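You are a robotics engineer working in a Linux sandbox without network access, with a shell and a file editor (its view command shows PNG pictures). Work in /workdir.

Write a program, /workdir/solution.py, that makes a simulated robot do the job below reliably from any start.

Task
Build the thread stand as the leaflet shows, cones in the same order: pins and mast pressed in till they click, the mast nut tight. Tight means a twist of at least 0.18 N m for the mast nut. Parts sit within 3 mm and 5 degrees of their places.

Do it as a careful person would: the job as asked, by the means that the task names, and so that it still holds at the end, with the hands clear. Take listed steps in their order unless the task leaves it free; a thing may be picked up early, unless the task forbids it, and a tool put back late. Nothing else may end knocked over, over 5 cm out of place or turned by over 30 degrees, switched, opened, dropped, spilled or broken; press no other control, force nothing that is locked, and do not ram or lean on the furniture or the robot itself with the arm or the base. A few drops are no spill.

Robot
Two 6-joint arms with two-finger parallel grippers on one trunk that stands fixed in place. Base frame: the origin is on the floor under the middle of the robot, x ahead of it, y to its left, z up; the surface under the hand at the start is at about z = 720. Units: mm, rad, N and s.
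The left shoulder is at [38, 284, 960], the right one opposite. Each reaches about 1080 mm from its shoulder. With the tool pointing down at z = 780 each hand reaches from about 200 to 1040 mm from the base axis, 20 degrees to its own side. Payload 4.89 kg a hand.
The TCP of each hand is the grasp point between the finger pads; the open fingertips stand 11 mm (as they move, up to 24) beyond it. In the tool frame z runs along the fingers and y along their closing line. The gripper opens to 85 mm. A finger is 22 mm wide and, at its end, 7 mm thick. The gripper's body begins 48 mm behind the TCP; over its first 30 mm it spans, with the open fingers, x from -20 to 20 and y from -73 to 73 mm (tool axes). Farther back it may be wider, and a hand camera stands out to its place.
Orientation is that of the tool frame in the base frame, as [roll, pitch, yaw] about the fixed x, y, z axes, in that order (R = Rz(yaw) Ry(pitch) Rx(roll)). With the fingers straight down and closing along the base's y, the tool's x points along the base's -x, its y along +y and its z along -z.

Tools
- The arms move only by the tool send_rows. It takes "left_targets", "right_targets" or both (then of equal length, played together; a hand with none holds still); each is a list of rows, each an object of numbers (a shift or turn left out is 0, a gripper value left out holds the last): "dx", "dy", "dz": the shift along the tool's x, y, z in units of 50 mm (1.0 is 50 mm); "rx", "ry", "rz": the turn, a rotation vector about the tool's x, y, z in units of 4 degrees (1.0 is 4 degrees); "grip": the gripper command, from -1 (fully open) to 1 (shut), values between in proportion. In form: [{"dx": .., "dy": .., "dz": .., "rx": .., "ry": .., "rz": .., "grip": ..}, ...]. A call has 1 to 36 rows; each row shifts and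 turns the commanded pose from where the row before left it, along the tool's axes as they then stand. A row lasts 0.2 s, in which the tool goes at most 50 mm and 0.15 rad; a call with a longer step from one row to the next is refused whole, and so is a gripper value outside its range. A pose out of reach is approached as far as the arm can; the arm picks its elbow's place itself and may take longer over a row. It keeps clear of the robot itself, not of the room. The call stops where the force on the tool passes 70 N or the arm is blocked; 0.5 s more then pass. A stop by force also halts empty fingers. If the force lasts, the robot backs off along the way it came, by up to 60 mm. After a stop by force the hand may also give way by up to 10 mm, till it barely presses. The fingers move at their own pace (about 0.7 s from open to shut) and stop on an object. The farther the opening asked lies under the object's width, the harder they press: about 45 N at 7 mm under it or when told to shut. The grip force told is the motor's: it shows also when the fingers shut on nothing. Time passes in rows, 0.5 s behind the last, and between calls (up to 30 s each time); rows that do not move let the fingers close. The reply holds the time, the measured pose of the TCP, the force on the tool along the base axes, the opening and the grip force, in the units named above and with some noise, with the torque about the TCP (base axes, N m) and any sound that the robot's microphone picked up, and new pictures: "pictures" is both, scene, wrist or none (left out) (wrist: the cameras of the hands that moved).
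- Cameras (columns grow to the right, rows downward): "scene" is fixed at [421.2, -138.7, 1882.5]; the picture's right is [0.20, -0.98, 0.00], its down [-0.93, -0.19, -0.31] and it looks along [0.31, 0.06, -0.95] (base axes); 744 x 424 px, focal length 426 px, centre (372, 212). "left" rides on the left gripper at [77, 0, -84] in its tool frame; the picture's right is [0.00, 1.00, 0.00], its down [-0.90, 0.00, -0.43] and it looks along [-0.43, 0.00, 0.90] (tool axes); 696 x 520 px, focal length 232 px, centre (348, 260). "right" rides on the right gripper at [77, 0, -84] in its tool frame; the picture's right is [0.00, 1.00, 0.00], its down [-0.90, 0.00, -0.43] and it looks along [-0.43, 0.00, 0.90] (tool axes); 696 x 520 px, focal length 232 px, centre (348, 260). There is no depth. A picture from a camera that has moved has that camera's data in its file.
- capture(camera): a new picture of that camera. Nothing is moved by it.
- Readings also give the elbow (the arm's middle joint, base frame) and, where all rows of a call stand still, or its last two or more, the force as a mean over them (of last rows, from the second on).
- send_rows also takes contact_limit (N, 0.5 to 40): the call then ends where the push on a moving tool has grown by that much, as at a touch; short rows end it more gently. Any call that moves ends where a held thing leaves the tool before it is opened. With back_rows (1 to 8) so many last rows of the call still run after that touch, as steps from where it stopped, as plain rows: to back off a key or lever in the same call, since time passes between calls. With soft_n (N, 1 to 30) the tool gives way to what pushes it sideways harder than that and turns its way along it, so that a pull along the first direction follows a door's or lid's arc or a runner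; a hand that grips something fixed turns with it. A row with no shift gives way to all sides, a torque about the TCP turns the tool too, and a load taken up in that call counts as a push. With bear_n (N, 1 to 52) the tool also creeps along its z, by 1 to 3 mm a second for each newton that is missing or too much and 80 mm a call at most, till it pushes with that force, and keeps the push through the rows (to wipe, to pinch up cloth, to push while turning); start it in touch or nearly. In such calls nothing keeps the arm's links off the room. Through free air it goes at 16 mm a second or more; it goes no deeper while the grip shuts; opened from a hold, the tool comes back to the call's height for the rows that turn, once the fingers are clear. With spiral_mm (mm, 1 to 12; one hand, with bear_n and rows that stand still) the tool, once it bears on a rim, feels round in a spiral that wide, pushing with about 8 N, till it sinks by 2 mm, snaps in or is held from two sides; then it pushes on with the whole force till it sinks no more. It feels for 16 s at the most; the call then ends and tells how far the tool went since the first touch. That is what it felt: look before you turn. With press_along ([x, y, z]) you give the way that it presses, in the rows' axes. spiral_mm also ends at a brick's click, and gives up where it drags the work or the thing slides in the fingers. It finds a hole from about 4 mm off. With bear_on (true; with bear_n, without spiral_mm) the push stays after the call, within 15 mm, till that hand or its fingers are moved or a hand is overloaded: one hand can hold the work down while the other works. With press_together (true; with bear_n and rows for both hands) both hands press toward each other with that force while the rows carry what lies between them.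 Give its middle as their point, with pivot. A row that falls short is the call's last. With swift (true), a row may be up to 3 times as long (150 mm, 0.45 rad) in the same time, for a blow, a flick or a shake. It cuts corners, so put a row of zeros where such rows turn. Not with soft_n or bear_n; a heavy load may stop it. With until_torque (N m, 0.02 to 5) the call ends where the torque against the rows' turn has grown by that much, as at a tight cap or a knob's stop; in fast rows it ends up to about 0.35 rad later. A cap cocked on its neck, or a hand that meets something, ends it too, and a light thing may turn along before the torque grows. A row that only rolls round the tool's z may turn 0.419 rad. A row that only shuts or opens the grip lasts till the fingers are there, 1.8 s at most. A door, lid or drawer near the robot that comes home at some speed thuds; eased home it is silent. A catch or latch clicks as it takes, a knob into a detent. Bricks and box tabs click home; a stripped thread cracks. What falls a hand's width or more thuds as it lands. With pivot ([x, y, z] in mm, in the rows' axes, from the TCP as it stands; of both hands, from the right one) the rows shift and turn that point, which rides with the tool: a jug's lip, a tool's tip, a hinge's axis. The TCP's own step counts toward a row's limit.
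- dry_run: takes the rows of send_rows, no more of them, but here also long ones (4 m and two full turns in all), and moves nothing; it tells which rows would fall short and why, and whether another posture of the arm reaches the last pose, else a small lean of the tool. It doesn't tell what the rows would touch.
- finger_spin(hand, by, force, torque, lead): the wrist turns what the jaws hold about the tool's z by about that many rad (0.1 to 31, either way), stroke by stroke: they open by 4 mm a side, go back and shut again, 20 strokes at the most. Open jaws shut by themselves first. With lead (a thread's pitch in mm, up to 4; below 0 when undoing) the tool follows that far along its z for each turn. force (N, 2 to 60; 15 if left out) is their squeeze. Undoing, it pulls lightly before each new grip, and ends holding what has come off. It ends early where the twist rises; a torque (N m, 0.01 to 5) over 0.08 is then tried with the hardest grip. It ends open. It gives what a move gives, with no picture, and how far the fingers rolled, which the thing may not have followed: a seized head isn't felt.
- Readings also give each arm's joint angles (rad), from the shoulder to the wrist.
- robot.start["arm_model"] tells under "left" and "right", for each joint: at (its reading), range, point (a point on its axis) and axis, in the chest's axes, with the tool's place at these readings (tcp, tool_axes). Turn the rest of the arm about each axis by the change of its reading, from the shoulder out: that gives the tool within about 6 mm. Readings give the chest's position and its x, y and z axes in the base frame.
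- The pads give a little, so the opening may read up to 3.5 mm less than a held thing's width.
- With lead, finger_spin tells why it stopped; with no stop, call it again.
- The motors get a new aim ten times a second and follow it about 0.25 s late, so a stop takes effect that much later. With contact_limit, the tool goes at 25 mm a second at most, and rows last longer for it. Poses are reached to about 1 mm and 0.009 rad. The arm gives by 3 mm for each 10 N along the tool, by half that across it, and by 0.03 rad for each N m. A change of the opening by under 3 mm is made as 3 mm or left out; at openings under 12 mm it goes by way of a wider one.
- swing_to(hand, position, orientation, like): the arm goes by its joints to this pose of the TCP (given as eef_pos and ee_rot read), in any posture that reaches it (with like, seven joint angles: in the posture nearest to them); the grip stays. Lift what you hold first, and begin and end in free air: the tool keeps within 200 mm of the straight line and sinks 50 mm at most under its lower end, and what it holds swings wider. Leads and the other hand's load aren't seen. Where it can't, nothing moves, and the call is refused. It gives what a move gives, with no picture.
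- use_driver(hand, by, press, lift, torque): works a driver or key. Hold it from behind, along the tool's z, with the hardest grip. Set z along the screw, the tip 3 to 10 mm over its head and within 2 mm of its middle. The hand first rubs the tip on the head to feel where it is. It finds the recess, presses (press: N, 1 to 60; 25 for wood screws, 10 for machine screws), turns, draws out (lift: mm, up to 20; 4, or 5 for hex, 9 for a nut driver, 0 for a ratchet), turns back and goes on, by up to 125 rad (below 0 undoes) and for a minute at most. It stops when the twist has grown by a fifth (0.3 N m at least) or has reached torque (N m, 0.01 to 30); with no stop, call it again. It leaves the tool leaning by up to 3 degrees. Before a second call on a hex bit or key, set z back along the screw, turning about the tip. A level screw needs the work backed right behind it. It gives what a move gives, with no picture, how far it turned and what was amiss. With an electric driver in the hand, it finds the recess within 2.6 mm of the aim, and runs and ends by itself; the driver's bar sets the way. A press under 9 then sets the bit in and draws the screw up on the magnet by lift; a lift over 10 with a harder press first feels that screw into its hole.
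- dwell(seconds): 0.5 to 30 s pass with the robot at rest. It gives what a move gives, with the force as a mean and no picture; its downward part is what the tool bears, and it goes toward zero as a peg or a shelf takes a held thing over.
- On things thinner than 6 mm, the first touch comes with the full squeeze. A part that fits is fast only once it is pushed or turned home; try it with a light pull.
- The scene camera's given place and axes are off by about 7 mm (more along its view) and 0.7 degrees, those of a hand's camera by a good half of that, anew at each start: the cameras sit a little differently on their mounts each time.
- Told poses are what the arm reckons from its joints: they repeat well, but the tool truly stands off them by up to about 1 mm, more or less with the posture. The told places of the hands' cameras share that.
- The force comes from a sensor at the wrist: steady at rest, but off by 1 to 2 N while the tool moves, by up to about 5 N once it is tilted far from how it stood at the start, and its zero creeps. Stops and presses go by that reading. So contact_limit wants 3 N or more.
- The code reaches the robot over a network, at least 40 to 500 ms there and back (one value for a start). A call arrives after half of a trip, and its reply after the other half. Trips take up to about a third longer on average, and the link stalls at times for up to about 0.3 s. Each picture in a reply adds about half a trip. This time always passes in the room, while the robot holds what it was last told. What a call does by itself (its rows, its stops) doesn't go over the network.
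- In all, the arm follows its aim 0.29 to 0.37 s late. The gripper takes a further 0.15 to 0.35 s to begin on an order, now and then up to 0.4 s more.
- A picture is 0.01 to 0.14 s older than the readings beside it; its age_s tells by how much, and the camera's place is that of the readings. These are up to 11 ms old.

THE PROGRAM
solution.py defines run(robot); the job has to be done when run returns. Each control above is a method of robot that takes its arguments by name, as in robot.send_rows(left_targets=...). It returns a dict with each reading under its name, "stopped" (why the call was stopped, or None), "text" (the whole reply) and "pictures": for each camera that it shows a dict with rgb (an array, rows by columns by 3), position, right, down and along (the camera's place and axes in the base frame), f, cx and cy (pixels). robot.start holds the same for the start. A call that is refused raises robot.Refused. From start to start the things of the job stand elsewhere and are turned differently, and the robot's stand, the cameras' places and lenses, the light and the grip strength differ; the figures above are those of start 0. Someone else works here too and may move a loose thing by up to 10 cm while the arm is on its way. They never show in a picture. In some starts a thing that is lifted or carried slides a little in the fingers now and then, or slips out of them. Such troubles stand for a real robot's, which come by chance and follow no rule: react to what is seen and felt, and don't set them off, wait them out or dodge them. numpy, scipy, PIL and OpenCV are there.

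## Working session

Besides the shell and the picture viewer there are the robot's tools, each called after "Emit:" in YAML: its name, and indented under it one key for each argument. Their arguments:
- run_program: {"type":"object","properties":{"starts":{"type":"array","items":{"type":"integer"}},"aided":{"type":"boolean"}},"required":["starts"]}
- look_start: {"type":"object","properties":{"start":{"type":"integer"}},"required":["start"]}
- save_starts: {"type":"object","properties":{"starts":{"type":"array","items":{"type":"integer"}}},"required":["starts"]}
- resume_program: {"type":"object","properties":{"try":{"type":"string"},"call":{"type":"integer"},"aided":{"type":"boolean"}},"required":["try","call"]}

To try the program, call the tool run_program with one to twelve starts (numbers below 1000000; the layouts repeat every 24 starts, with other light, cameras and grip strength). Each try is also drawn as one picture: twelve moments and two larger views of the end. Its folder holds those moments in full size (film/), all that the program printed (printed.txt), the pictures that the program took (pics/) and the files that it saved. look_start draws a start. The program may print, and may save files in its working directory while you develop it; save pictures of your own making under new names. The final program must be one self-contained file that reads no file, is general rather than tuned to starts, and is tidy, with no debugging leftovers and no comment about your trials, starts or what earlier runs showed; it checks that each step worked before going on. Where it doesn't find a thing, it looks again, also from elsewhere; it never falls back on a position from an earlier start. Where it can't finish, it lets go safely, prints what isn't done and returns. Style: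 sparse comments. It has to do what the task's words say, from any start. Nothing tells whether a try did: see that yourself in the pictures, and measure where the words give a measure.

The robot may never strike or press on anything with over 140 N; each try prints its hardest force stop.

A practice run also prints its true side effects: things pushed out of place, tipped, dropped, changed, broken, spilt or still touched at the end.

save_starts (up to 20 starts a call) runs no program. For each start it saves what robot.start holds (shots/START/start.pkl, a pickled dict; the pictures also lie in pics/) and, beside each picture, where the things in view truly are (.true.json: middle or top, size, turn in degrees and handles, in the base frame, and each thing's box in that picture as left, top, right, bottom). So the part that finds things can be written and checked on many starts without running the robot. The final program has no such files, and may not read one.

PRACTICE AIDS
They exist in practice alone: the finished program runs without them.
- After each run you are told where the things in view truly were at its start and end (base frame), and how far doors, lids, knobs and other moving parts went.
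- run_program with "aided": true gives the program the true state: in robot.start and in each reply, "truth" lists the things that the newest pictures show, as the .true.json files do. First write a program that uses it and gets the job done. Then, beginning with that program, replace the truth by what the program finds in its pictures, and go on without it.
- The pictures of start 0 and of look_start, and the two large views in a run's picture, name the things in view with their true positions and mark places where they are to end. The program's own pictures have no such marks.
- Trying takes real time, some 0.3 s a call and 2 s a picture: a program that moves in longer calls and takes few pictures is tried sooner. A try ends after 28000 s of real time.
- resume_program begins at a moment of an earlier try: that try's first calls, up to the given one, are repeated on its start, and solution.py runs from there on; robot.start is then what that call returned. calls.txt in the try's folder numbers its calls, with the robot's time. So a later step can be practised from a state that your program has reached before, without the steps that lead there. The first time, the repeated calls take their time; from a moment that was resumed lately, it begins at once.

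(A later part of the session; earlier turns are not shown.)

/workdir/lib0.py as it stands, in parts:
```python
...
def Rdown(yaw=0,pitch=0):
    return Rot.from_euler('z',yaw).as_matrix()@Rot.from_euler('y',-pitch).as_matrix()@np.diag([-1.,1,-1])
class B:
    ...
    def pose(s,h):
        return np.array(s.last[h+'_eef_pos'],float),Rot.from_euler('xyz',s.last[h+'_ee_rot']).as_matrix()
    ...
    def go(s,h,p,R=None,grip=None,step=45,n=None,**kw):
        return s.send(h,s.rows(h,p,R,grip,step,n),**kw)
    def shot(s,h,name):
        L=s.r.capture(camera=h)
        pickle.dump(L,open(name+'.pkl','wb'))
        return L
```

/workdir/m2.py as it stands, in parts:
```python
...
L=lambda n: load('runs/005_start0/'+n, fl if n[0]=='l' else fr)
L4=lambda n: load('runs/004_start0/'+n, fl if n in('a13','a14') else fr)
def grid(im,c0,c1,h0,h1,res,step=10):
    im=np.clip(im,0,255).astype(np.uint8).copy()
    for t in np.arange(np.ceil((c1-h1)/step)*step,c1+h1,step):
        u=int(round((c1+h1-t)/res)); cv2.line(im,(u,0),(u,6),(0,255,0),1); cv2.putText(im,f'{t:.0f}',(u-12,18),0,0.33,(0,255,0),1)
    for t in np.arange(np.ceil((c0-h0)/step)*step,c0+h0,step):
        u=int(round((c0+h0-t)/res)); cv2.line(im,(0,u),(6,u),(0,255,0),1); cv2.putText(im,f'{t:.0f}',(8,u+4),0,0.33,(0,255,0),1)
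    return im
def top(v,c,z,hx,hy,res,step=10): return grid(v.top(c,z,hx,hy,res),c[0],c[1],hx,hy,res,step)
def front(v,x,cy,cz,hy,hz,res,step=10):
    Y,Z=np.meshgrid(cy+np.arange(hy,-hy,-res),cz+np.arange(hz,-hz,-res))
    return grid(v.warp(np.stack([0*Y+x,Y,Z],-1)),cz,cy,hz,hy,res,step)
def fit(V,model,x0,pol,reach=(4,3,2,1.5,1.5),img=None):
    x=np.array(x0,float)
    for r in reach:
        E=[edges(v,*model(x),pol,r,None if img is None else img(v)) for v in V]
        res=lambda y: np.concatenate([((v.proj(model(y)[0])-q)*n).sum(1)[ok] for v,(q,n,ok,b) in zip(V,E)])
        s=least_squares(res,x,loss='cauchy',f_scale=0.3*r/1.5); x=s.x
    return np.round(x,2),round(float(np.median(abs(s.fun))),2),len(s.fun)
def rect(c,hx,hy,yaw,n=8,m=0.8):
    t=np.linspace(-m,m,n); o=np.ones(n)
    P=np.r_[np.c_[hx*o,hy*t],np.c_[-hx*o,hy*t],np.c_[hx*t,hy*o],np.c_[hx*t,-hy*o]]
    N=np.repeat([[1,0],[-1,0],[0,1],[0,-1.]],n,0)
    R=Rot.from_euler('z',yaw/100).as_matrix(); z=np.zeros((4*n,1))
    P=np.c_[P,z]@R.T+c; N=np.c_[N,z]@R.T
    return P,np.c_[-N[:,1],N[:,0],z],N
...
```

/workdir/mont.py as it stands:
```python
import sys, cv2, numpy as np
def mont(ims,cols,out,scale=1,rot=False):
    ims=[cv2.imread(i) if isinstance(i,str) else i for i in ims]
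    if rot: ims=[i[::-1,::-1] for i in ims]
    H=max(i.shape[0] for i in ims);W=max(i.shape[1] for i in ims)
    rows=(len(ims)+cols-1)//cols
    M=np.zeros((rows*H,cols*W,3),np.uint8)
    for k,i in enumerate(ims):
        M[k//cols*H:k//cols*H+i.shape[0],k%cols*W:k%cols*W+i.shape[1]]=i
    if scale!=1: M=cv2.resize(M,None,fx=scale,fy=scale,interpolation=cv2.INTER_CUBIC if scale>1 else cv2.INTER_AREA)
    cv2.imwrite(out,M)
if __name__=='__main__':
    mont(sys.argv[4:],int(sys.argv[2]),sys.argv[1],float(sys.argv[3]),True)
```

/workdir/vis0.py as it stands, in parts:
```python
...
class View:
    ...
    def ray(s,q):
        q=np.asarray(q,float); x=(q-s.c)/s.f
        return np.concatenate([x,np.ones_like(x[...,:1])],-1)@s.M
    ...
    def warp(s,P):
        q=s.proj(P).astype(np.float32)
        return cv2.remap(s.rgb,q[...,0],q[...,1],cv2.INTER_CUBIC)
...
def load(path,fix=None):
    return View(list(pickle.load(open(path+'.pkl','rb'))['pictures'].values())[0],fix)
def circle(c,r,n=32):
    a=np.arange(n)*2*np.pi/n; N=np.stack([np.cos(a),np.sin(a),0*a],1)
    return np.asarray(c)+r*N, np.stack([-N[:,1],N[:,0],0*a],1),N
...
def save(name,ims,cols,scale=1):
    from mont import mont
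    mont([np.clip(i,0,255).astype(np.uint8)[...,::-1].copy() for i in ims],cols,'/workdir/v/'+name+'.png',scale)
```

View /workdir/v/a.png

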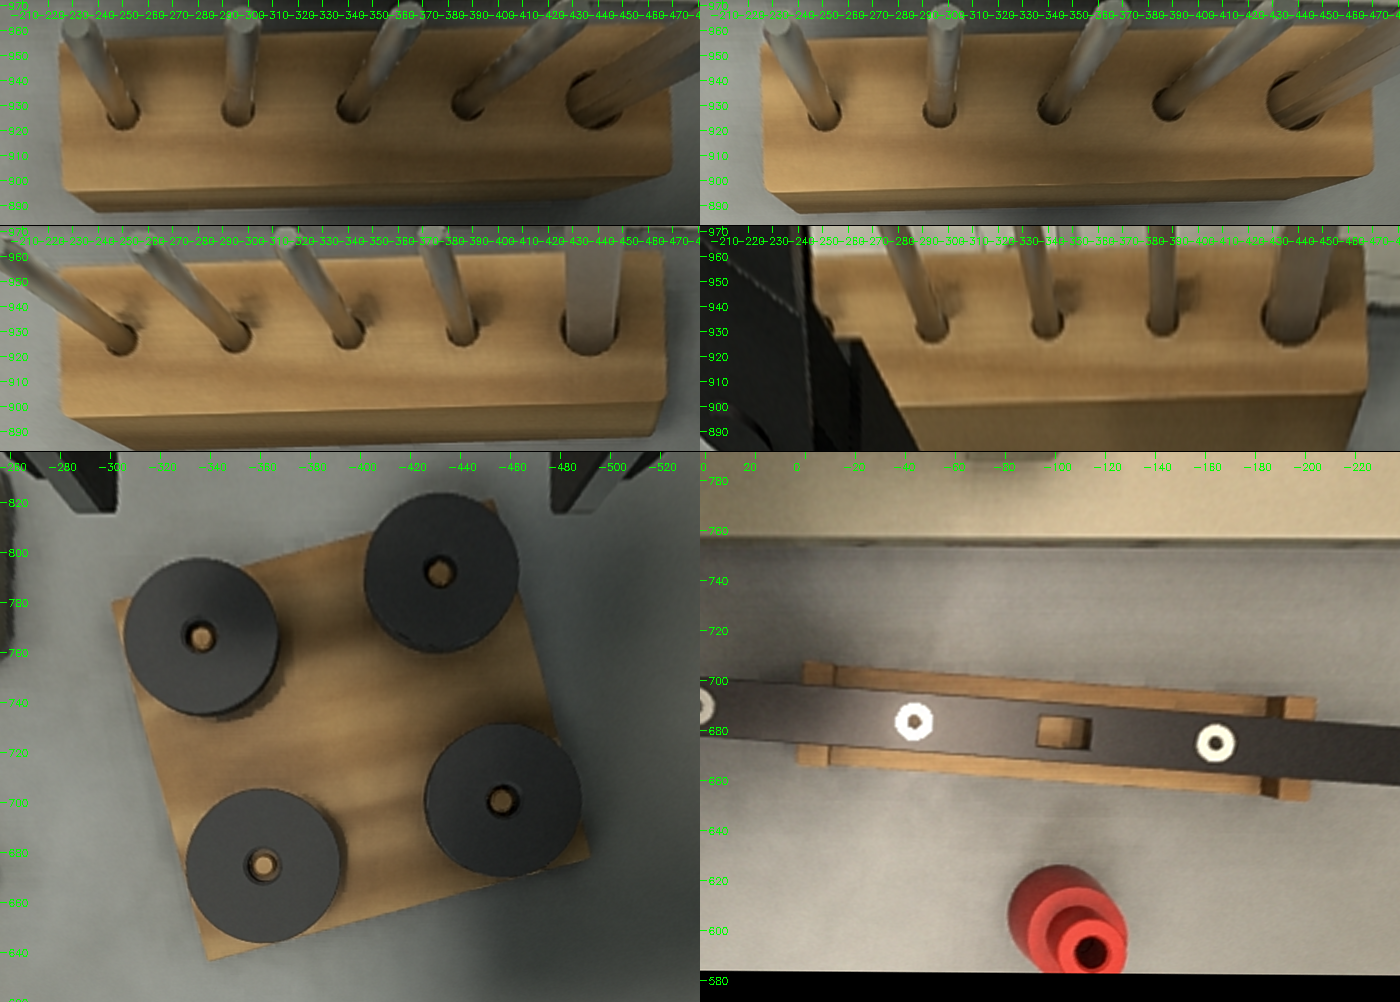

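```bash
cd /workdir; cat > m5.py <<'E'
from m2 import *
np.set_printoptions(suppress=True)
V=[L(n) for n in 'r0 r1 r2 r3 r4 r6 r7'.split()]+[L4('a3'),L4('a2')]
print('rack',fit(V,lambda x:rect(x[:3],x[3],x[4],x[5]),[927.6,-346,759.5,30,120,2.6],0,(2,1.5,1.5)))
print('rack hole',fit(V,lambda x:circle(x[:3],x[3]),[928.6,-386.4,759.5,6.6],1,(2,1.5,1.5)))
print('mast hole',fit(V,lambda x:circle(x[:3],x[3]),[930,-436.4,759.5,11.5],1,(2,1.5,1.5)))
V=[L(n) for n in 'r3 r4 r5 r6'.split()]+[L4('a5'),L4('a2')]
print('collar',fit(V,lambda x:rect(x[:3],x[3],x[4],x[5]),[930,-436.4,938,9,13,2.6],0,(2,1.5,1.5,1)))
def side(v,y,cx,cz,hx,hz,res,step=10):
    X,Z=np.meshgrid(cx+np.arange(hx,-hx,-res),cz+np.arange(hz,-hz,-res))
    return grid(v.warp(np.stack([X,0*X+y,Z],-1)),cz,cx,hz,hx,res,step)
# leaflet plane by feature triangulation
sift=cv2.SIFT_create(); A=[L('r4'),L('r3'),L('r6'),L4('a2')]
K=[sift.detectAndCompute(cv2.resize(v.g.astype(np.uint8),None,fx=2,fy=2),None) for v in A]
pts=[]
for j in (1,2,3):
    for m,n in cv2.BFMatcher().knnMatch(K[0][1],K[j][1],k=2):
        if m.distance<0.75*n.distance:
            r0=A[0].ray(np.array(K[0][0][m.queryIdx].pt)/2-0.25);r1=A[j].ray(np.array(K[j][0][m.trainIdx].pt)/2-0.25)
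            t,*_=np.linalg.lstsq(np.c_[r0,-r1],A[j].C-A[0].C,rcond=None)
            P=A[0].C+r0*t[0];Q=A[j].C+r1*t[1]
            if np.linalg.norm(P-Q)<1.5 and 960<P[0]<1250 and 730<P[2]<1100: pts.append(P)
pts=np.array(pts)
s=least_squares(lambda x:x[0]+x[1]*(pts[:,1]+340)+x[2]*(pts[:,2]-720)-pts[:,0],[990,0,0.5],loss='cauchy'); print(len(pts),s.x,np.median(abs(s.fun)))
x=s.x
Y,Z=np.meshgrid(-340+np.arange(300,-300,-0.9),880+np.arange(170,-170,-0.9))
leaf=grid(L4('a1').warp(np.stack([x[0]+x[1]*(Y+340)+x[2]*(Z-720),Y,Z],-1)),880,-340,170,300,0.9,50)
a=np.hstack([front(L('r4'),930,-436,945,25,25,0.15),front(L('r4'),925,-436,945,25,25,0.15)])
b=np.hstack([front(L('r5'),930,-436,945,25,25,0.15),top(L4('a5'),[930,-436],938,25,25,0.15)])
c=np.hstack([front(L('r6'),930,-436,945,25,25,0.15),front(L('r7'),925,-436,845,25,25,0.15)])
save('a',[leaf,a,b,c],2)
E
python3 m5.py
```

```text
rack (array([ 927.56, -346.46,  759.07,   29.94,  119.89,    2.85]), 0.21, 247)
rack hole (array([ 928.76, -386.5 ,  759.57,    6.61]), 0.15, 232)
mast hole (array([ 930.13, -436.39,  759.71,   11.88]), 0.17, 208)
collar (array([ 927.87, -436.37,  940.11,   10.98,   12.7 ,    2.59]), 0.29, 116)
640 [994.73883621   0.02907481   0.57737646] 0.6103586716088785
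```

View /workdir/v/a.png

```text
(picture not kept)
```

```bash
cd /workdir
cat > lib1.py <<'E'
from lib0 import *
class C(B):
    def text(s):
        return [l for l in s.last['text'].split('\n') if l.split(':')[0] not in s.r.start and 'allow' not in l and 'mean' not in l]
    def send(s,h,rows,**kw):
        s.last=L=s.r.send_rows(**{h+'_targets':rows},**kw); s.show(h,f'{len(rows)} {kw or ""}'); return L
    def show(s,h,w=''):
        L=s.last
        print(h[0],w,'t',L['clock'],L[h+'_eef_pos'],L[h+'_ee_rot'],'F',L[h+'_ft_force'],'T',L[h+'_wrist_torque'],'w',L[h+'_grip_width'],L[h+'_gripper_force'],s.text() or '')
    def fine(s,h,p,R):
        s.go(h,p,R)
        for i in range(4):
            q,Q=s.pose(h)
            if np.linalg.norm(q-p)<0.4: break
            s.go(h,p,R)
    def grip(s,h,w): return s.send(h,[{'grip':1-w/42.5}])
E
cat > solution.py <<'E'
import sys, os
sys.path.insert(0,'/workdir')
from lib1 import *
def run(robot):
    b=C(robot); h='right'
    b.go('left',[500,450,1050],Rdown())
    R=Rdown()
    pins=[(925.1,-251.4),(926.3,-296.5),(927.5,-341.5),(928.8,-386.5)]
    holes=[(796.3,-215.8),(796.3,-135.8),(796.3,-25.8),(796.3,54.2)]
    for i in range(2):
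        P=pins[i];H=holes[i]
        print('--- pin',i)
        b.go(h,[850,P[1],900],R,grip=1-30/42.5)
        b.fine(h,[*P,860],R); b.shot(h,f'over{i}')
        b.go(h,[*P,808],R,step=20); b.grip(h,0); b.shot(h,f'grip{i}')
        b.go(h,[*P,880],R,step=20)
        b.go(h,[*H,880],R)
        b.fine(h,[H[0]+i*1.5,H[1],826],R); b.shot(h,f'hole{i}')
        if i==0:
            for k in range(12):
                L=b.send(h,[{'dz':0.05}])
                if L[h+'_ft_force'][2]>50: break
        else:
            b.send(h,[{'dz':0.1}]*6,contact_limit=8)
            b.send(h,[{'dz':0.0}]*10,bear_n=45)
        b.shot(h,f'in{i}')
        b.grip(h,30)
        b.go(h,[*H,880],R); b.shot(h,f'out{i}')
E
```

```text
(no output)
```

Emit:
run_program:
  starts: [0]
  aided: true

```text
start 0: the program ran to its end; ended at 71 s after 58 calls; force stops 0; side effects: none; picture: runs/006_start0/film.png
truly, at the start (base frame, mm): felt pad middle [677.0, -364.0, 741.0], turned 15.0 degrees; cone holder middle [655.0, 275.0, 740.0], turned -60.0 degrees; brown thread cone middle [821.0, 183.0, 778.0], turned -34.0 degrees; felt pad middle [701.0, -450.0, 741.0], turned 15.0 degrees; cone holder middle [605.0, -104.0, 740.0], turned 53.0 degrees; blue thread cone middle [769.0, 436.0, 778.0], turned -121.0 degrees; felt pad middle [760.0, -341.0, 741.0], turned 15.0 degrees; cone holder middle [1036.0, -1.0, 740.0], turned -32.0 degrees; yellow thread cone middle [1042.0, 328.0, 778.0], turned -151.0 degrees; felt pad middle [783.0, -428.0, 741.0], turned 15.0 degrees; cone holder middle [904.0, -104.0, 740.0], turned 177.0 degrees; white thread cone middle [1012.0, 174.0, 778.0], turned 77.0 degrees; thread guide middle [681.0, -98.0, 743.0], turned -94.0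 degrees; spool pin middle [926.0, -250.0, 771.0], turned 2.0 degrees; spool pin middle [927.0, -295.0, 771.0], turned 2.0 degrees; spool pin middle [928.0, -340.0, 771.0], turned 2.0 degrees
truly, at the end (base frame, mm): felt pad middle [677.0, -364.0, 741.0], turned 15.0 degrees; cone holder middle [655.0, 275.0, 740.0], turned -60.0 degrees; brown thread cone middle [821.0, 183.0, 778.0], turned -34.0 degrees; felt pad middle [701.0, -450.0, 741.0], turned 15.0 degrees; cone holder middle [605.0, -104.0, 740.0], turned 53.0 degrees; blue thread cone middle [769.0, 436.0, 778.0], turned -121.0 degrees; felt pad middle [760.0, -341.0, 741.0], turned 15.0 degrees; cone holder middle [1036.0, -1.0, 740.0], turned -32.0 degrees; yellow thread cone middle [1042.0, 328.0, 778.0], turned -151.0 degrees; felt pad middle [783.0, -428.0, 741.0], turned 15.0 degrees; cone holder middle [904.0, -104.0, 740.0], turned 177.0 degrees; white thread cone middle [1012.0, 174.0, 778.0], turned 77.0 degrees; thread guide middle [681.0, -98.0, 743.0], turned -94.0 degrees; spool pin middle [798.0, -215.0, 771.0], turned 3.0 degrees; spool pin middle [799.0, -135.0, 771.0], turned 4.0 degrees; spool pin middle [928.0, -340.0, 771.0], turned 2.0 degrees
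, 0.002, -3.136] F [-3.4, -2.1, 20.9] T [-0.16, 0.18, 0.02] w 10.1 44.9 
r 1  t 40.1 [797.7, -215.5, 807.8] [3.142, 0.002, -3.136] F [0.2, 0.0, 0.0] T [0.01, 0.01, 0.02] w 30.4 0.0 
r 2  t 41.4 [795.0, -216.4, 868.5] [3.133, 0.0, 3.138] F [0.2, 0.3, -0.9] T [-0.01, 0.04, -0.02] w 30.4 0.1 
--- pin 1
r 3  t 43.3 [849.9, -295.9, 899.6] [3.14, 0.0, 3.138] F [0.6, -0.1, -0.2] T [0.03, 0.09, 0.0] w 30.4 0.0 
r 2  t 44.8 [926.1, -296.0, 860.3] [-3.14, -0.007, -3.135] F [0.1, -0.2, 0.0] T [0.02, 0.0, -0.01] w 30.4 0.0 
r 1  t 45.9 [927.2, -297.2, 860.4] [3.142, 0.003, 3.139] F [-0.5, 0.0, -0.1] T [0.0, -0.07, 0.01] w 30.4 0.0 
r 1  t 47.1 [926.2, -296.1, 859.5] [3.142, 0.003, 3.139] F [-0.2, 0.3, 0.3] T [-0.04, -0.03, 0.0] w 30.4 0.0 
r 1  t 48.2 [926.1, -296.2, 859.9] [-3.14, -0.004, -3.138] F [0.2, -0.1, 0.0] T [0.01, 0.03, 0.0] w 30.4 0.0 
r 3  t 50.1 [926.4, -297.2, 808.6] [-3.141, 0.004, -3.138] F [0.5, 0.3, 0.0] T [-0.06, 0.08, 0.02] w 30.4 0.0 
r 1  t 51.7 [926.3, -297.0, 808.5] [3.14, 0.004, -3.138] F [0.3, 0.5, 0.4] T [0.01, 0.03, 0.02] w 10.1 44.5 
r 4  t 53.8 [926.2, -296.2, 880.3] [-3.14, -0.003, 3.136] F [0.2, -0.2, -1.0] T [0.03, 0.02, -0.01] w 10.1 44.5 
r 5  t 55.7 [796.3, -135.5, 878.9] [-3.138, 0.0, -3.14] F [0.3, 0.0, -0.3] T [0.01, 0.04, 0.0] w 10.1 44.7 
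r 2  t 57.1 [797.5, -136.3, 826.1] [3.135, 0.004, -3.14] F [0.3, -0.6, -0.1] T [0.06, 0.04, 0.01] w 10.1 44.5 
r 1  t 58.2 [798.2, -135.6, 826.0] [-3.138, -0.004, -3.14] F [0.3, 0.0, -0.4] T [-0.02, 0.03, -0.01] w 10.1 44.5 
r 1  t 59.4 [797.2, -135.9, 826.0] [-3.14, 0.003, 3.137] F [0.1, 0.1, -0.2] T [0.0, 0.02, 0.01] w 10.1 44.8 
r 1  t 60.6 [798.2, -135.5, 826.3] [-3.14, 0.002, 3.138] F [0.1, 0.1, -0.2] T [-0.02, 0.0, 0.01] w 10.1 45.6 
r 1  t 61.7 [798.2, -135.6, 826.2] [3.135, 0.0, -3.136] F [0.1, 0.0, -0.3] T [0.01, 0.0, 0.01] w 10.1 45.1 
r 6 {'contact_limit': 8} t 63.9 [797.8, -136.0, 808.6] [3.136, 0.002, -3.137] F [1.5, 0.4, -7.9] T [-0.01, -0.06, -0.01] w 10.1 44.6 ['heard: snap', "stopped in row 5 (right hand): the force on the tool changed by as much as was asked; the commanded pose now lies on the row's line, as far along as the tool got"]
r 10 {'bear_n': 45} t 66.9 [801.2, -135.7, 781.2] [3.14, 0.012, -3.138] F [0.9, -2.6, 24.9] T [-0.09, 0.08, 0.02] w 10.1 44.7 
r 1  t 69.2 [801.3, -135.7, 780.8] [3.14, 0.012, -3.138] F [0.1, -0.1, 0.2] T [0.02, 0.01, 0.02] w 30.4 0.1 
r 3  t 70.7 [794.0, -135.9, 864.8] [3.138, -0.014, -3.138] F [0.3, 0.0, 0.2] T [0.0, 0.05, 0.02] w 30.4 0.1
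```

```bash
cd /workdir; sed -n 2,32p runs/006_start0/printed.txt | cut -c1-260; cat > show.py <<'E'
import pickle,sys,cv2
from mont import mont
run=sys.argv[1]; x0,x1,y0,y1=map(int,sys.argv[2].split(',')); sc=float(sys.argv[3]); cols=int(sys.argv[4])
def im(n):
    L=pickle.load(open(f'runs/{run}/{n}.pkl','rb')); a=list(L['pictures'].values())[0]['rgb'][::-1,::-1,::-1][y0:y1,x0:x1]
    a=cv2.resize(a,None,fx=sc,fy=sc,interpolation=cv2.INTER_CUBIC); cv2.putText(a,n,(3,14),0,0.5,(0,255,0),1); return a
mont([im(n) for n in sys.argv[5:]],cols,'/workdir/v/a.png')
E
python3 show.py 006_start0 268,428,140,400 1.7 5 over0 grip0 hole0 in0 out0 over1 grip1 hole1 in1 out1
```

```text
--- pin 0
r 7  t 4.4 [849.4, -250.7, 900.2] [-3.138, 0.0, 3.14] F [0.0, 0.5, 0.4] T [-0.09, -0.02, -0.01] w 30.1 0.1 
r 2  t 5.9 [925.8, -252.3, 859.1] [3.137, -0.004, 3.14] F [-0.2, 0.0, -0.2] T [-0.01, -0.04, 0.0] w 30.1 0.2 
r 1  t 7.0 [925.5, -251.2, 860.2] [-3.14, 0.0, -3.135] F [0.3, -0.4, 0.8] T [0.06, 0.02, -0.02] w 30.1 0.1 
r 1  t 8.1 [924.7, -251.1, 860.2] [-3.14, 0.0, 3.14] F [0.4, 0.3, 0.4] T [-0.05, 0.05, -0.01] w 30.1 0.1 
r 1  t 9.3 [924.7, -251.1, 860.1] [-3.14, 0.0, 3.14] F [0.1, 0.4, 0.2] T [-0.06, 0.01, 0.0] w 30.1 0.1 
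r 1  t 10.6 [925.4, -251.1, 859.8] [3.135, 0.005, 3.14] F [0.2, 0.5, 0.8] T [-0.08, 0.04, 0.01] w 30.1 0.0 
r 3  t 12.5 [924.8, -252.1, 808.3] [-3.138, 0.003, 3.14] F [0.2, 0.1, 0.8] T [-0.01, 0.01, 0.02] w 30.1 0.1 
r 1  t 14.2 [924.9, -251.8, 807.9] [-3.137, -0.005, 3.14] F [0.4, 0.8, 0.1] T [0.01, 0.02, -0.01] w 10.1 44.9 
r 4  t 16.4 [924.9, -251.7, 880.7] [-3.138, 0.004, 3.14] F [0.4, -0.1, -0.3] T [0.0, 0.03, 0.0] w 10.1 44.8 
r 3  t 17.9 [796.2, -216.3, 879.3] [3.136, 0.002, -3.135] F [-0.2, 0.5, -0.1] T [-0.08, -0.04, 0.01] w 10.1 45.0 
r 2  t 19.2 [796.3, -216.4, 826.4] [-3.138, 0.0, 3.138] F [0.3, 0.3, -0.2] T [-0.06, 0.04, 0.01] w 10.1 44.4 
r 1  t 20.3 [796.1, -215.5, 826.2] [3.136, -0.002, -3.136] F [0.3, 0.4, -0.2] T [-0.07, 0.02, 0.01] w 10.1 44.8 
r 1  t 21.5 [796.2, -215.4, 825.9] [-3.138, 0.0, 3.138] F [0.2, 0.1, -0.5] T [-0.01, 0.01, 0.0] w 10.1 44.4 
r 1  t 22.6 [796.4, -216.5, 825.6] [-3.138, 0.0, 3.138] F [0.5, 0.3, -0.2] T [-0.03, 0.06, 0.01] w 10.1 45.1 
r 1  t 23.8 [796.3, -215.5, 826.2] [3.136, -0.002, -3.136] F [0.3, -0.3, -0.4] T [0.04, 0.04, 0.0] w 10.1 44.5 
r 1  t 25.3 [796.2, -215.4, 824.1] [3.136, -0.002, -3.136] F [0.3, 0.1, 0.1] T [-0.02, 0.01, 0.03] w 10.1 44.7 
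r 1  t 26.4 [796.2, -215.5, 821.6] [3.136, -0.002, -3.136] F [0.0, 0.7, 0.1] T [-0.1, -0.02, 0.0] w 10.1 45.3 
r 1  t 27.5 [796.1, -215.7, 818.5] [3.136, -0.002, -3.136] F [-0.5, 0.1, 0.1] T [0.0, -0.08, -0.01] w 10.1 45.0 
r 1  t 28.6 [796.3, -215.9, 816.9] [3.14, -0.002, -3.136] F [-0.2, -1.4, 2.0] T [-0.11, 0.02, -0.01] w 10.1 44.8 
r 1  t 29.8 [796.4, -216.0, 815.7] [3.138, -0.002, -3.136] F [-0.4, -1.0, 4.2] T [-0.12, 0.07, 0.02] w 10.1 44.5 
r 1  t 30.9 [796.1, -215.6, 813.7] [3.141, -0.002, -3.136] F [-0.4, -2.3, 4.6] T [-0.21, 0.07, 0.01] w 10.1 44.6 
r 1  t 32.0 [796.1, -215.7, 812.8] [3.14, -0.003, -3.136] F [-1.7, -1.4, 8.6] T [-0.15, 0.13, 0.0] w 10.1 44.5 
r 1  t 33.2 [796.5, -215.8, 812.4] [3.14, -0.003, -3.136] F [-2.3, -1.3, 10.6] T [-0.14, 0.16, 0.01] w 10.1 44.7 
r 1  t 34.3 [796.5, -215.4, 808.4] [3.141, -0.002, -3.136] F [-1.9, -2.5, 8.3] T [-0.05, 0.15, 0.01] w 10.1 44.5 ['heard: snap']
r 1  t 35.4 [796.7, -215.6, 808.0] [3.14, -0.002, -3.136] F [-3.3, -1.7, 13.3] T [-0.1, 0.2, 0.01] w 10.1 44.7 
r 1  t 36.6 [796.9, -215.3, 808.0] [-3.14, 0.0, -3.136] F [-3.6, -3.2, 17.6] T [-0.2, 0.2, 0.01] w 10.1 44.3 
r 1  t 37.7 [797.7, -215.6, 807.8] [3.142, 0.002, -3.136] F [-3.4, -2.1, 20.9] T [-0.16, 0.18, 0.02] w 10.1 44.9 
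r 1  t 40.1 [797.7, -215.5, 807.8] [3.142, 0.002, -3.136] F [0.2, 0.0, 0.0] T [0.01, 0.01, 0.02] w 30.4 0.0 
r 2  t 41.4 [795.0, -216.4, 868.5] [3.133, 0.0, 3.138] F [0.2, 0.3, -0.9] T [-0.01, 0.04, -0.02] w 30.4 0.1 
--- pin 1
```

View /workdir/v/a.png

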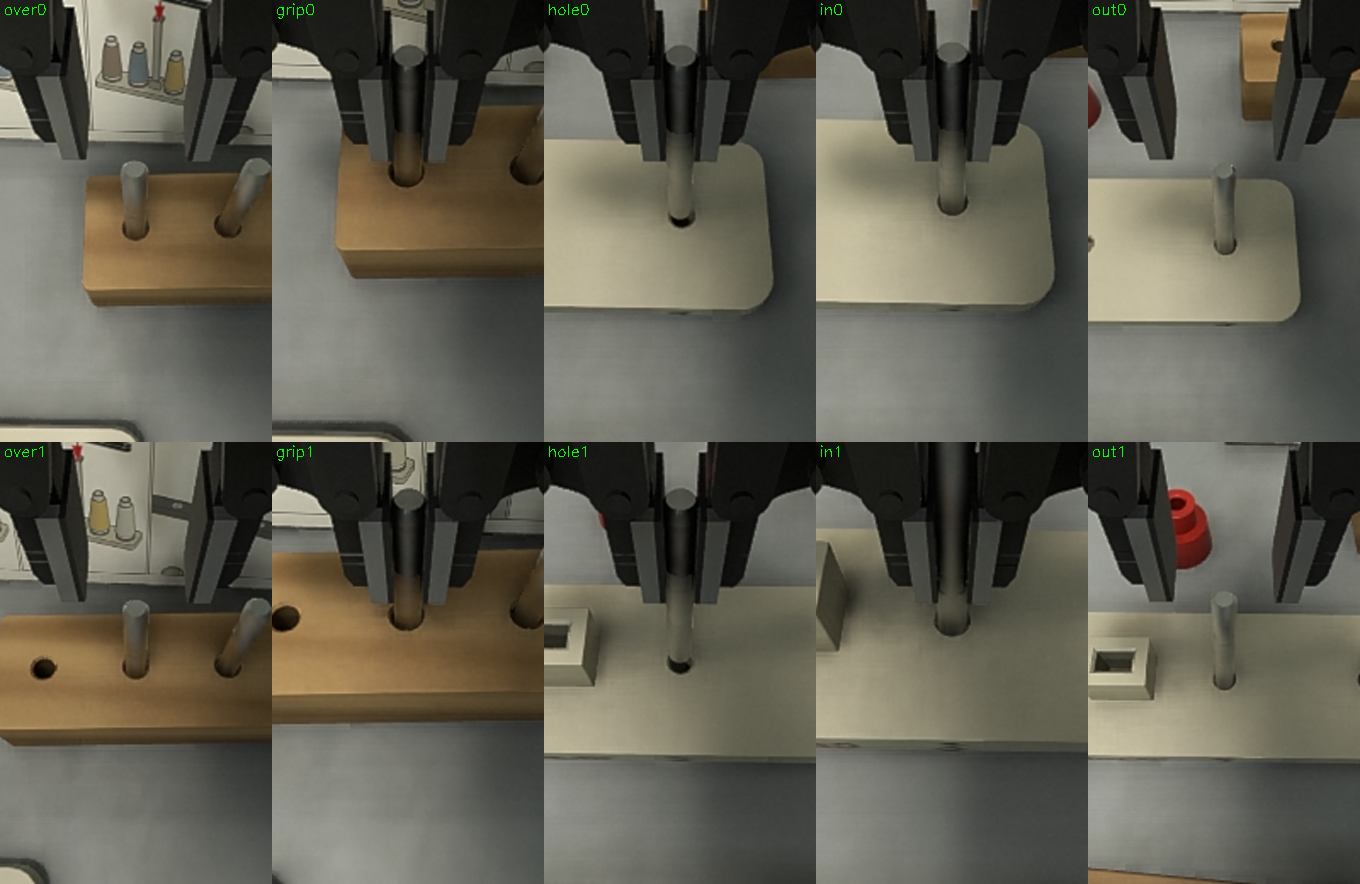

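```bash
cd /workdir
cat > solution.py <<'E'
import sys, os
sys.path.insert(0,'/workdir')
from lib1 import *
def run(robot):
    b=C(robot); h='right'
    b.go('left',[500,450,1050],Rdown())
    R=Rdown()
    def down(n,step=2.5,lim=30):
        for k in range(n):
            p,Q=b.pose(h)
            L=b.go(h,p+[0,0,-step],Q)
            if L[h+'_ft_force'][2]>lim: return k+1
    def up(d):
        p,Q=b.pose(h); b.go(h,p+[0,0,d],Q,step=20)
    P=(925.1,-251.4);H=(796.3,-25.8)
    b.go(h,[850,P[1],900],R,grip=1-30/42.5)
    b.go(h,[*P,860],R);b.go(h,[*P,808],R,step=20); b.grip(h,0); up(75)
    b.go(h,[*H,880],R); b.fine(h,[*H,826],R)
    b.send(h,[{'dz':0.1}]*5); up(3); b.grip(h,30); up(70)
    print('--- pad')
    P=(675.9,-364.2)
    b.go(h,[*P,880],R,grip=1-70/42.5); b.go(h,[*P,790],R); b.fine(h,[*P,757],R); b.grip(h,52); b.shot(h,'pad0'); up(110)
    b.go(h,[*H,867],R); b.fine(h,[H[0]+1.5,H[1],842],R); b.shot(h,'pad1')
    b.send(h,[{'dz':0.1}]*18,contact_limit=4); b.shot(h,'pad2'); up(2); b.grip(h,70); up(90); b.shot(h,'pad3')
    print('--- holder')
    P=(604,-105)
    b.go(h,[*P,870],R,grip=1-50/42.5); b.go(h,[*P,800],R); b.fine(h,[*P,769],R); b.grip(h,15); b.shot(h,'h0'); up(115)
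    b.go(h,[*H,884],R); b.fine(h,[H[0]+1.5,H[1],870],R); b.shot(h,'h1')
    b.send(h,[{'dz':0.1}]*18,contact_limit=4); b.shot(h,'h2'); up(1); b.grip(h,50); up(90); b.shot(h,'h3')
    b.go(h,[650,-350,1050],R)
    print('--- cone')
    h='left'; P=(820.6,184.4); H=(795.5,-23.8)
    b.go(h,[*P,900],R,grip=1-55/42.5); b.fine(h,[*P,845],R); b.grip(h,22); b.shot(h,'c0'); up(110)
    b.go(h,[*H,955],R); b.shot(h,'c1')
    b.send(h,[{'dz':0.1}]*20,contact_limit=4); b.shot(h,'c2'); up(1); b.grip(h,55); up(60); b.shot(h,'c3')
    b.go(h,[500,450,1050],R)
    print('--- mast')
    h='right'; P=(930.1,-436.4); H=(796.3,-80.8); R1=Rdown(0.028,0.8); R2=Rdown(0,0.8)
    b.go(h,[860,-438,960],R1,grip=1-50/42.5); b.go(h,[P[0]-35,P[1]-1,925],R1); b.shot(h,'m0'); b.fine(h,[*P,893],R1); b.grip(h,0); b.shot(h,'m1'); up(70)
    b.go(h,[*H,963],R2); b.fine(h,[*H,936],R2); b.shot(h,'m2')
    down(20,2.5,24); b.shot(h,'m3'); up(6); b.grip(h,50)
    b.send(h,[{'dz':-0.5}]*3); b.shot(h,'m4')
    b.go(h,[760,-80,1020],Rdown(0,0.5)); b.shot(h,'m5')
E
```

```text
(no output)
```

Emit:
run_program:
  starts: [0]
  aided: true

```text
start 0: the program ran to its end; ended at 169 s after 117 calls; force stops 0; side effects: none; picture: runs/007_start0/film.png
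truly, at the start (base frame, mm): felt pad middle [677.0, -364.0, 741.0], turned 15.0 degrees; cone holder middle [655.0, 275.0, 740.0], turned -60.0 degrees; brown thread cone middle [821.0, 183.0, 778.0], turned -34.0 degrees; felt pad middle [701.0, -450.0, 741.0], turned 15.0 degrees; cone holder middle [605.0, -104.0, 740.0], turned 53.0 degrees; blue thread cone middle [769.0, 436.0, 778.0], turned -121.0 degrees; felt pad middle [760.0, -341.0, 741.0], turned 15.0 degrees; cone holder middle [1036.0, -1.0, 740.0], turned -32.0 degrees; yellow thread cone middle [1042.0, 328.0, 778.0], turned -151.0 degrees; felt pad middle [783.0, -428.0, 741.0], turned 15.0 degrees; cone holder middle [904.0, -104.0, 740.0], turned 177.0 degrees; white thread cone middle [1012.0, 174.0, 778.0], turned 77.0 degrees; thread guide middle [681.0, -98.0, 743.0], turned -94.0 degrees; spool pin middle [926.0, -250.0, 771.0], turned 2.0 degrees; spool pin middle [927.0, -295.0, 771.0], turned 2.0 degrees; spool pin middle [928.0, -340.0, 771.0], turned 2.0 degrees
truly, at the end (base frame, mm): felt pad middle [798.0, -25.0, 741.0], turned 16.0 degrees; cone holder middle [655.0, 275.0, 740.0], turned -60.0 degrees; brown thread cone middle [798.0, -24.0, 803.0], turned -34.0 degrees; felt pad middle [701.0, -450.0, 741.0], turned 15.0 degrees; blue thread cone middle [769.0, 436.0, 778.0], turned -121.0 degrees; felt pad middle [760.0, -341.0, 741.0], turned 15.0 degrees; cone holder middle [1036.0, -1.0, 740.0], turned -32.0 degrees; yellow thread cone middle [1042.0, 328.0, 778.0], turned -151.0 degrees; felt pad middle [784.0, -428.0, 741.0], turned 15.0 degrees; cone holder middle [904.0, -104.0, 740.0], turned 177.0 degrees; white thread cone middle [1012.0, 174.0, 778.0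], turned 77.0 degrees; thread guide middle [681.0, -98.0, 743.0], turned -94.0 degrees; spool pin middle [927.0, -295.0, 771.0], turned 2.0 degrees; spool pin middle [928.0, -340.0, 771.0], turned 2.0 degrees; spool pin middle [930.0, -385.0, 771.0], turned 2.0 degrees; mast middle [797.0, -80.0, 858.0], turned -90.0 degrees
2.1, -0.1] T [-0.09, -0.01, -0.21] w 18.0 44.9 
r 1  t 141.8 [796.2, -80.5, 933.9] [3.133, 0.799, 3.136] F [0.0, 2.4, -0.1] T [-0.12, 0.05, -0.22] w 18.0 44.8 
r 1  t 142.9 [796.3, -80.5, 931.6] [3.133, 0.799, 3.136] F [-0.2, 2.3, 0.2] T [-0.11, 0.07, -0.22] w 18.0 44.8 
r 1  t 144.1 [796.2, -80.8, 929.5] [3.134, 0.799, 3.136] F [-0.4, 2.3, 0.3] T [-0.15, 0.04, -0.22] w 18.0 44.4 
r 1  t 145.2 [796.0, -80.7, 928.9] [3.136, 0.799, 3.138] F [-1.5, 1.7, 5.6] T [-0.21, 0.11, -0.24] w 18.0 44.7 
r 1  t 146.3 [796.3, -80.9, 923.9] [3.136, 0.796, 3.138] F [-0.9, 1.8, -0.5] T [-0.18, 0.13, -0.21] w 18.0 44.7 
r 1  t 147.4 [796.4, -81.4, 921.4] [3.135, 0.798, 3.138] F [-1.6, 2.0, 0.4] T [-0.16, 0.1, -0.22] w 18.0 45.1 
r 1  t 148.6 [796.3, -81.3, 918.8] [3.135, 0.798, 3.137] F [-1.0, 2.1, 0.0] T [-0.1, 0.0, -0.2] w 18.0 44.7 
r 1  t 149.7 [796.4, -81.0, 916.4] [3.135, 0.8, 3.137] F [-0.4, 2.1, -0.1] T [-0.12, 0.03, -0.23] w 18.0 45.1 
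r 1  t 150.8 [796.3, -80.6, 914.4] [3.14, 0.8, 3.142] F [0.0, 1.3, 0.7] T [-0.19, 0.1, -0.18] w 18.0 45.1 
r 1  t 152.0 [796.5, -81.0, 912.0] [3.136, 0.799, 3.138] F [-1.2, 2.2, 0.2] T [-0.23, -0.01, -0.25] w 18.0 45.2 
r 1  t 153.1 [796.6, -80.9, 908.6] [3.136, 0.799, 3.138] F [-0.7, 1.6, 0.0] T [-0.07, 0.03, -0.16] w 18.0 44.8 
r 1  t 154.2 [796.3, -81.1, 907.0] [3.135, 0.799, 3.138] F [-0.5, 1.9, 1.3] T [-0.12, 0.07, -0.19] w 18.0 44.6 
r 1  t 155.4 [796.0, -81.1, 907.0] [3.135, 0.801, 3.136] F [-0.5, 2.0, 4.8] T [-0.15, 0.07, -0.2] w 18.0 44.5 
r 1  t 156.5 [796.0, -81.1, 906.8] [3.135, 0.803, 3.136] F [-0.7, 1.8, 10.2] T [-0.18, 0.12, -0.2] w 18.0 45.0 
r 1  t 157.6 [795.7, -81.1, 906.8] [3.134, 0.805, 3.136] F [-0.7, 1.9, 13.9] T [-0.24, 0.15, -0.25] w 18.0 44.7 
r 1  t 158.7 [795.2, -81.0, 906.7] [3.136, 0.809, 3.136] F [-0.9, 1.8, 19.0] T [-0.3, 0.15, -0.25] w 18.0 44.1 
r 1  t 159.9 [795.5, -80.7, 906.7] [3.138, 0.807, 3.138] F [-1.9, 1.1, 22.9] T [-0.33, 0.29, -0.24] w 18.0 44.6 
r 1  t 161.0 [795.3, -80.5, 906.6] [3.138, 0.809, 3.138] F [-2.0, 0.4, 28.5] T [-0.34, 0.39, -0.2] w 18.0 44.8 
r 1  t 162.5 [795.9, -80.5, 906.6] [3.138, 0.806, 3.14] F [-1.3, 1.1, 18.0] T [-0.3, 0.18, -0.24] w 18.0 44.4 
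r 1  t 164.9 [795.7, -80.5, 906.8] [3.138, 0.806, 3.14] F [-0.7, 2.2, 1.3] T [-0.1, 0.03, -0.23] w 50.8 0.0 
r 3  t 166.4 [742.4, -80.8, 949.9] [-3.141, 0.8, -3.141] F [-0.6, 1.7, 0.1] T [-0.05, -0.07, -0.18] w 50.8 0.0 
r 3  t 168.4 [760.0, -80.0, 1019.8] [3.14, 0.499, 3.138] F [0.0, 1.2, 0.2] T [-0.08, -0.03, -0.08] w 50.8 0.0
```

```bash
cd /workdir; grep -n -E "^---|contact_limit|heard|stopped" -A1 runs/007_start0/printed.txt | cut -c1-230 | grep -v "^--$"; grep -E "w (5[0-9]|2[0-9])\.[0-9] [1-9][0-9]" runs/007_start0/printed.txt | awk '{print $(NF-1),$NF}' | tr '\n' ';'; python3 show.py 007_start0 248,448,100,380 1.15 6 pad0 pad1 pad2 pad3 h0 h1 h2 h3 c0 c1 c2 c3 m0 m1 m2 m3 m4 m5
```

```text
13:r 5  t 20.7 [796.8, -25.7, 807.6] [3.14, 0.0, 3.14] F [-1.7, -0.2, 12.0] T [-0.07, 0.07, 0.0] w 10.1 44.8 ['heard: snap']
14-r 1  t 21.9 [796.4, -25.7, 807.6] [3.14, 0.005, -3.138] F [0.9, 0.6, 7.2] T [-0.05, -0.05, -0.05] w 10.1 44.5 
17:--- pad
18-r 8  t 28.3 [674.5, -364.1, 881.3] [3.14, -0.002, 3.138] F [0.5, 0.0, 0.1] T [0.0, 0.09, -0.01] w 70.4 0.0 
21:r 1  t 32.9 [676.0, -364.2, 757.2] [-3.14, -0.001, -3.136] F [0.2, 0.4, 0.0] T [-0.06, 0.01, 0.02] w 52.7 0.2 ['stopped in row 1 (right hand): the held thing left the tool; the commanded pose is now the measured one']
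22-r 6  t 35.4 [675.8, -364.1, 867.5] [-3.14, -0.001, -3.136] F [0.0, -0.1, -0.3] T [0.01, -0.01, 0.0] w 52.4 1.4 
28:r 18 {'contact_limit': 4} t 48.6 [798.0, -25.7, 777.7] [-3.138, 0.003, -3.14] F [-0.2, 1.2, 0.0] T [-0.04, 0.04, -0.04] w 52.0 0.0 ["stopped in row 15 (right hand): the force on the tool changed by as much as was asked; the com
29-r 1  t 50.2 [798.0, -25.6, 779.9] [-3.138, 0.005, -3.14] F [0.5, 0.0, 0.1] T [-0.01, 0.07, 0.0] w 52.0 0.1 
32:--- holder
33-r 5  t 56.0 [604.3, -106.3, 870.6] [-3.14, -0.003, -3.138] F [0.4, 0.4, 0.0] T [-0.05, 0.06, 0.02] w 50.0 0.1 
48:r 18 {'contact_limit': 4} t 80.4 [797.3, -25.7, 793.1] [-3.136, -0.007, -3.14] F [-0.2, -0.2, 1.1] T [0.11, 0.03, 0.0] w 23.6 44.0 ["stopped in row 18 (right hand): the force on the tool changed by as much as was asked; the com
49-r 1  t 81.9 [797.3, -25.6, 794.3] [-3.136, -0.007, -3.14] F [0.0, -0.3, 0.4] T [0.08, 0.0, 0.0] w 23.6 43.9 
53:--- cone
54-l 10  t 92.6 [820.4, 184.9, 900.0] [-3.141, 0.0, 3.141] F [-0.4, -0.3, -0.4] T [0.04, -0.05, 0.0] w 55.3 0.0 
63:l 20 {'contact_limit': 4} t 111.4 [796.9, -23.9, 869.0] [-3.141, 0.0, 3.141] F [-0.2, -0.1, -0.2] T [0.02, -0.02, 0.01] w 29.2 44.1 ["stopped in row 19 (left hand): the force on the tool changed by as much as was asked; the com
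64-l 1  t 112.9 [796.9, -23.9, 869.9] [-3.141, 0.0, 3.141] F [-0.3, 0.0, -0.4] T [0.0, -0.04, 0.0] w 29.2 43.8 
68:--- mast
69-r 6  t 122.5 [859.8, -438.3, 960.1] [-3.14, 0.794, -3.116] F [-1.0, 2.1, 1.3] T [-0.09, -0.01, -0.19] w 50.4 0.0 
23.6 44.5;23.6 44.0;23.6 44.2;23.6 43.9;23.6 43.8;23.6 44.1;23.6 44.7;23.6 44.7;tool got"];23.6 43.9;29.2 43.4;29.2 44.0;29.2 44.0;tool got"];29.2 43.8;
```

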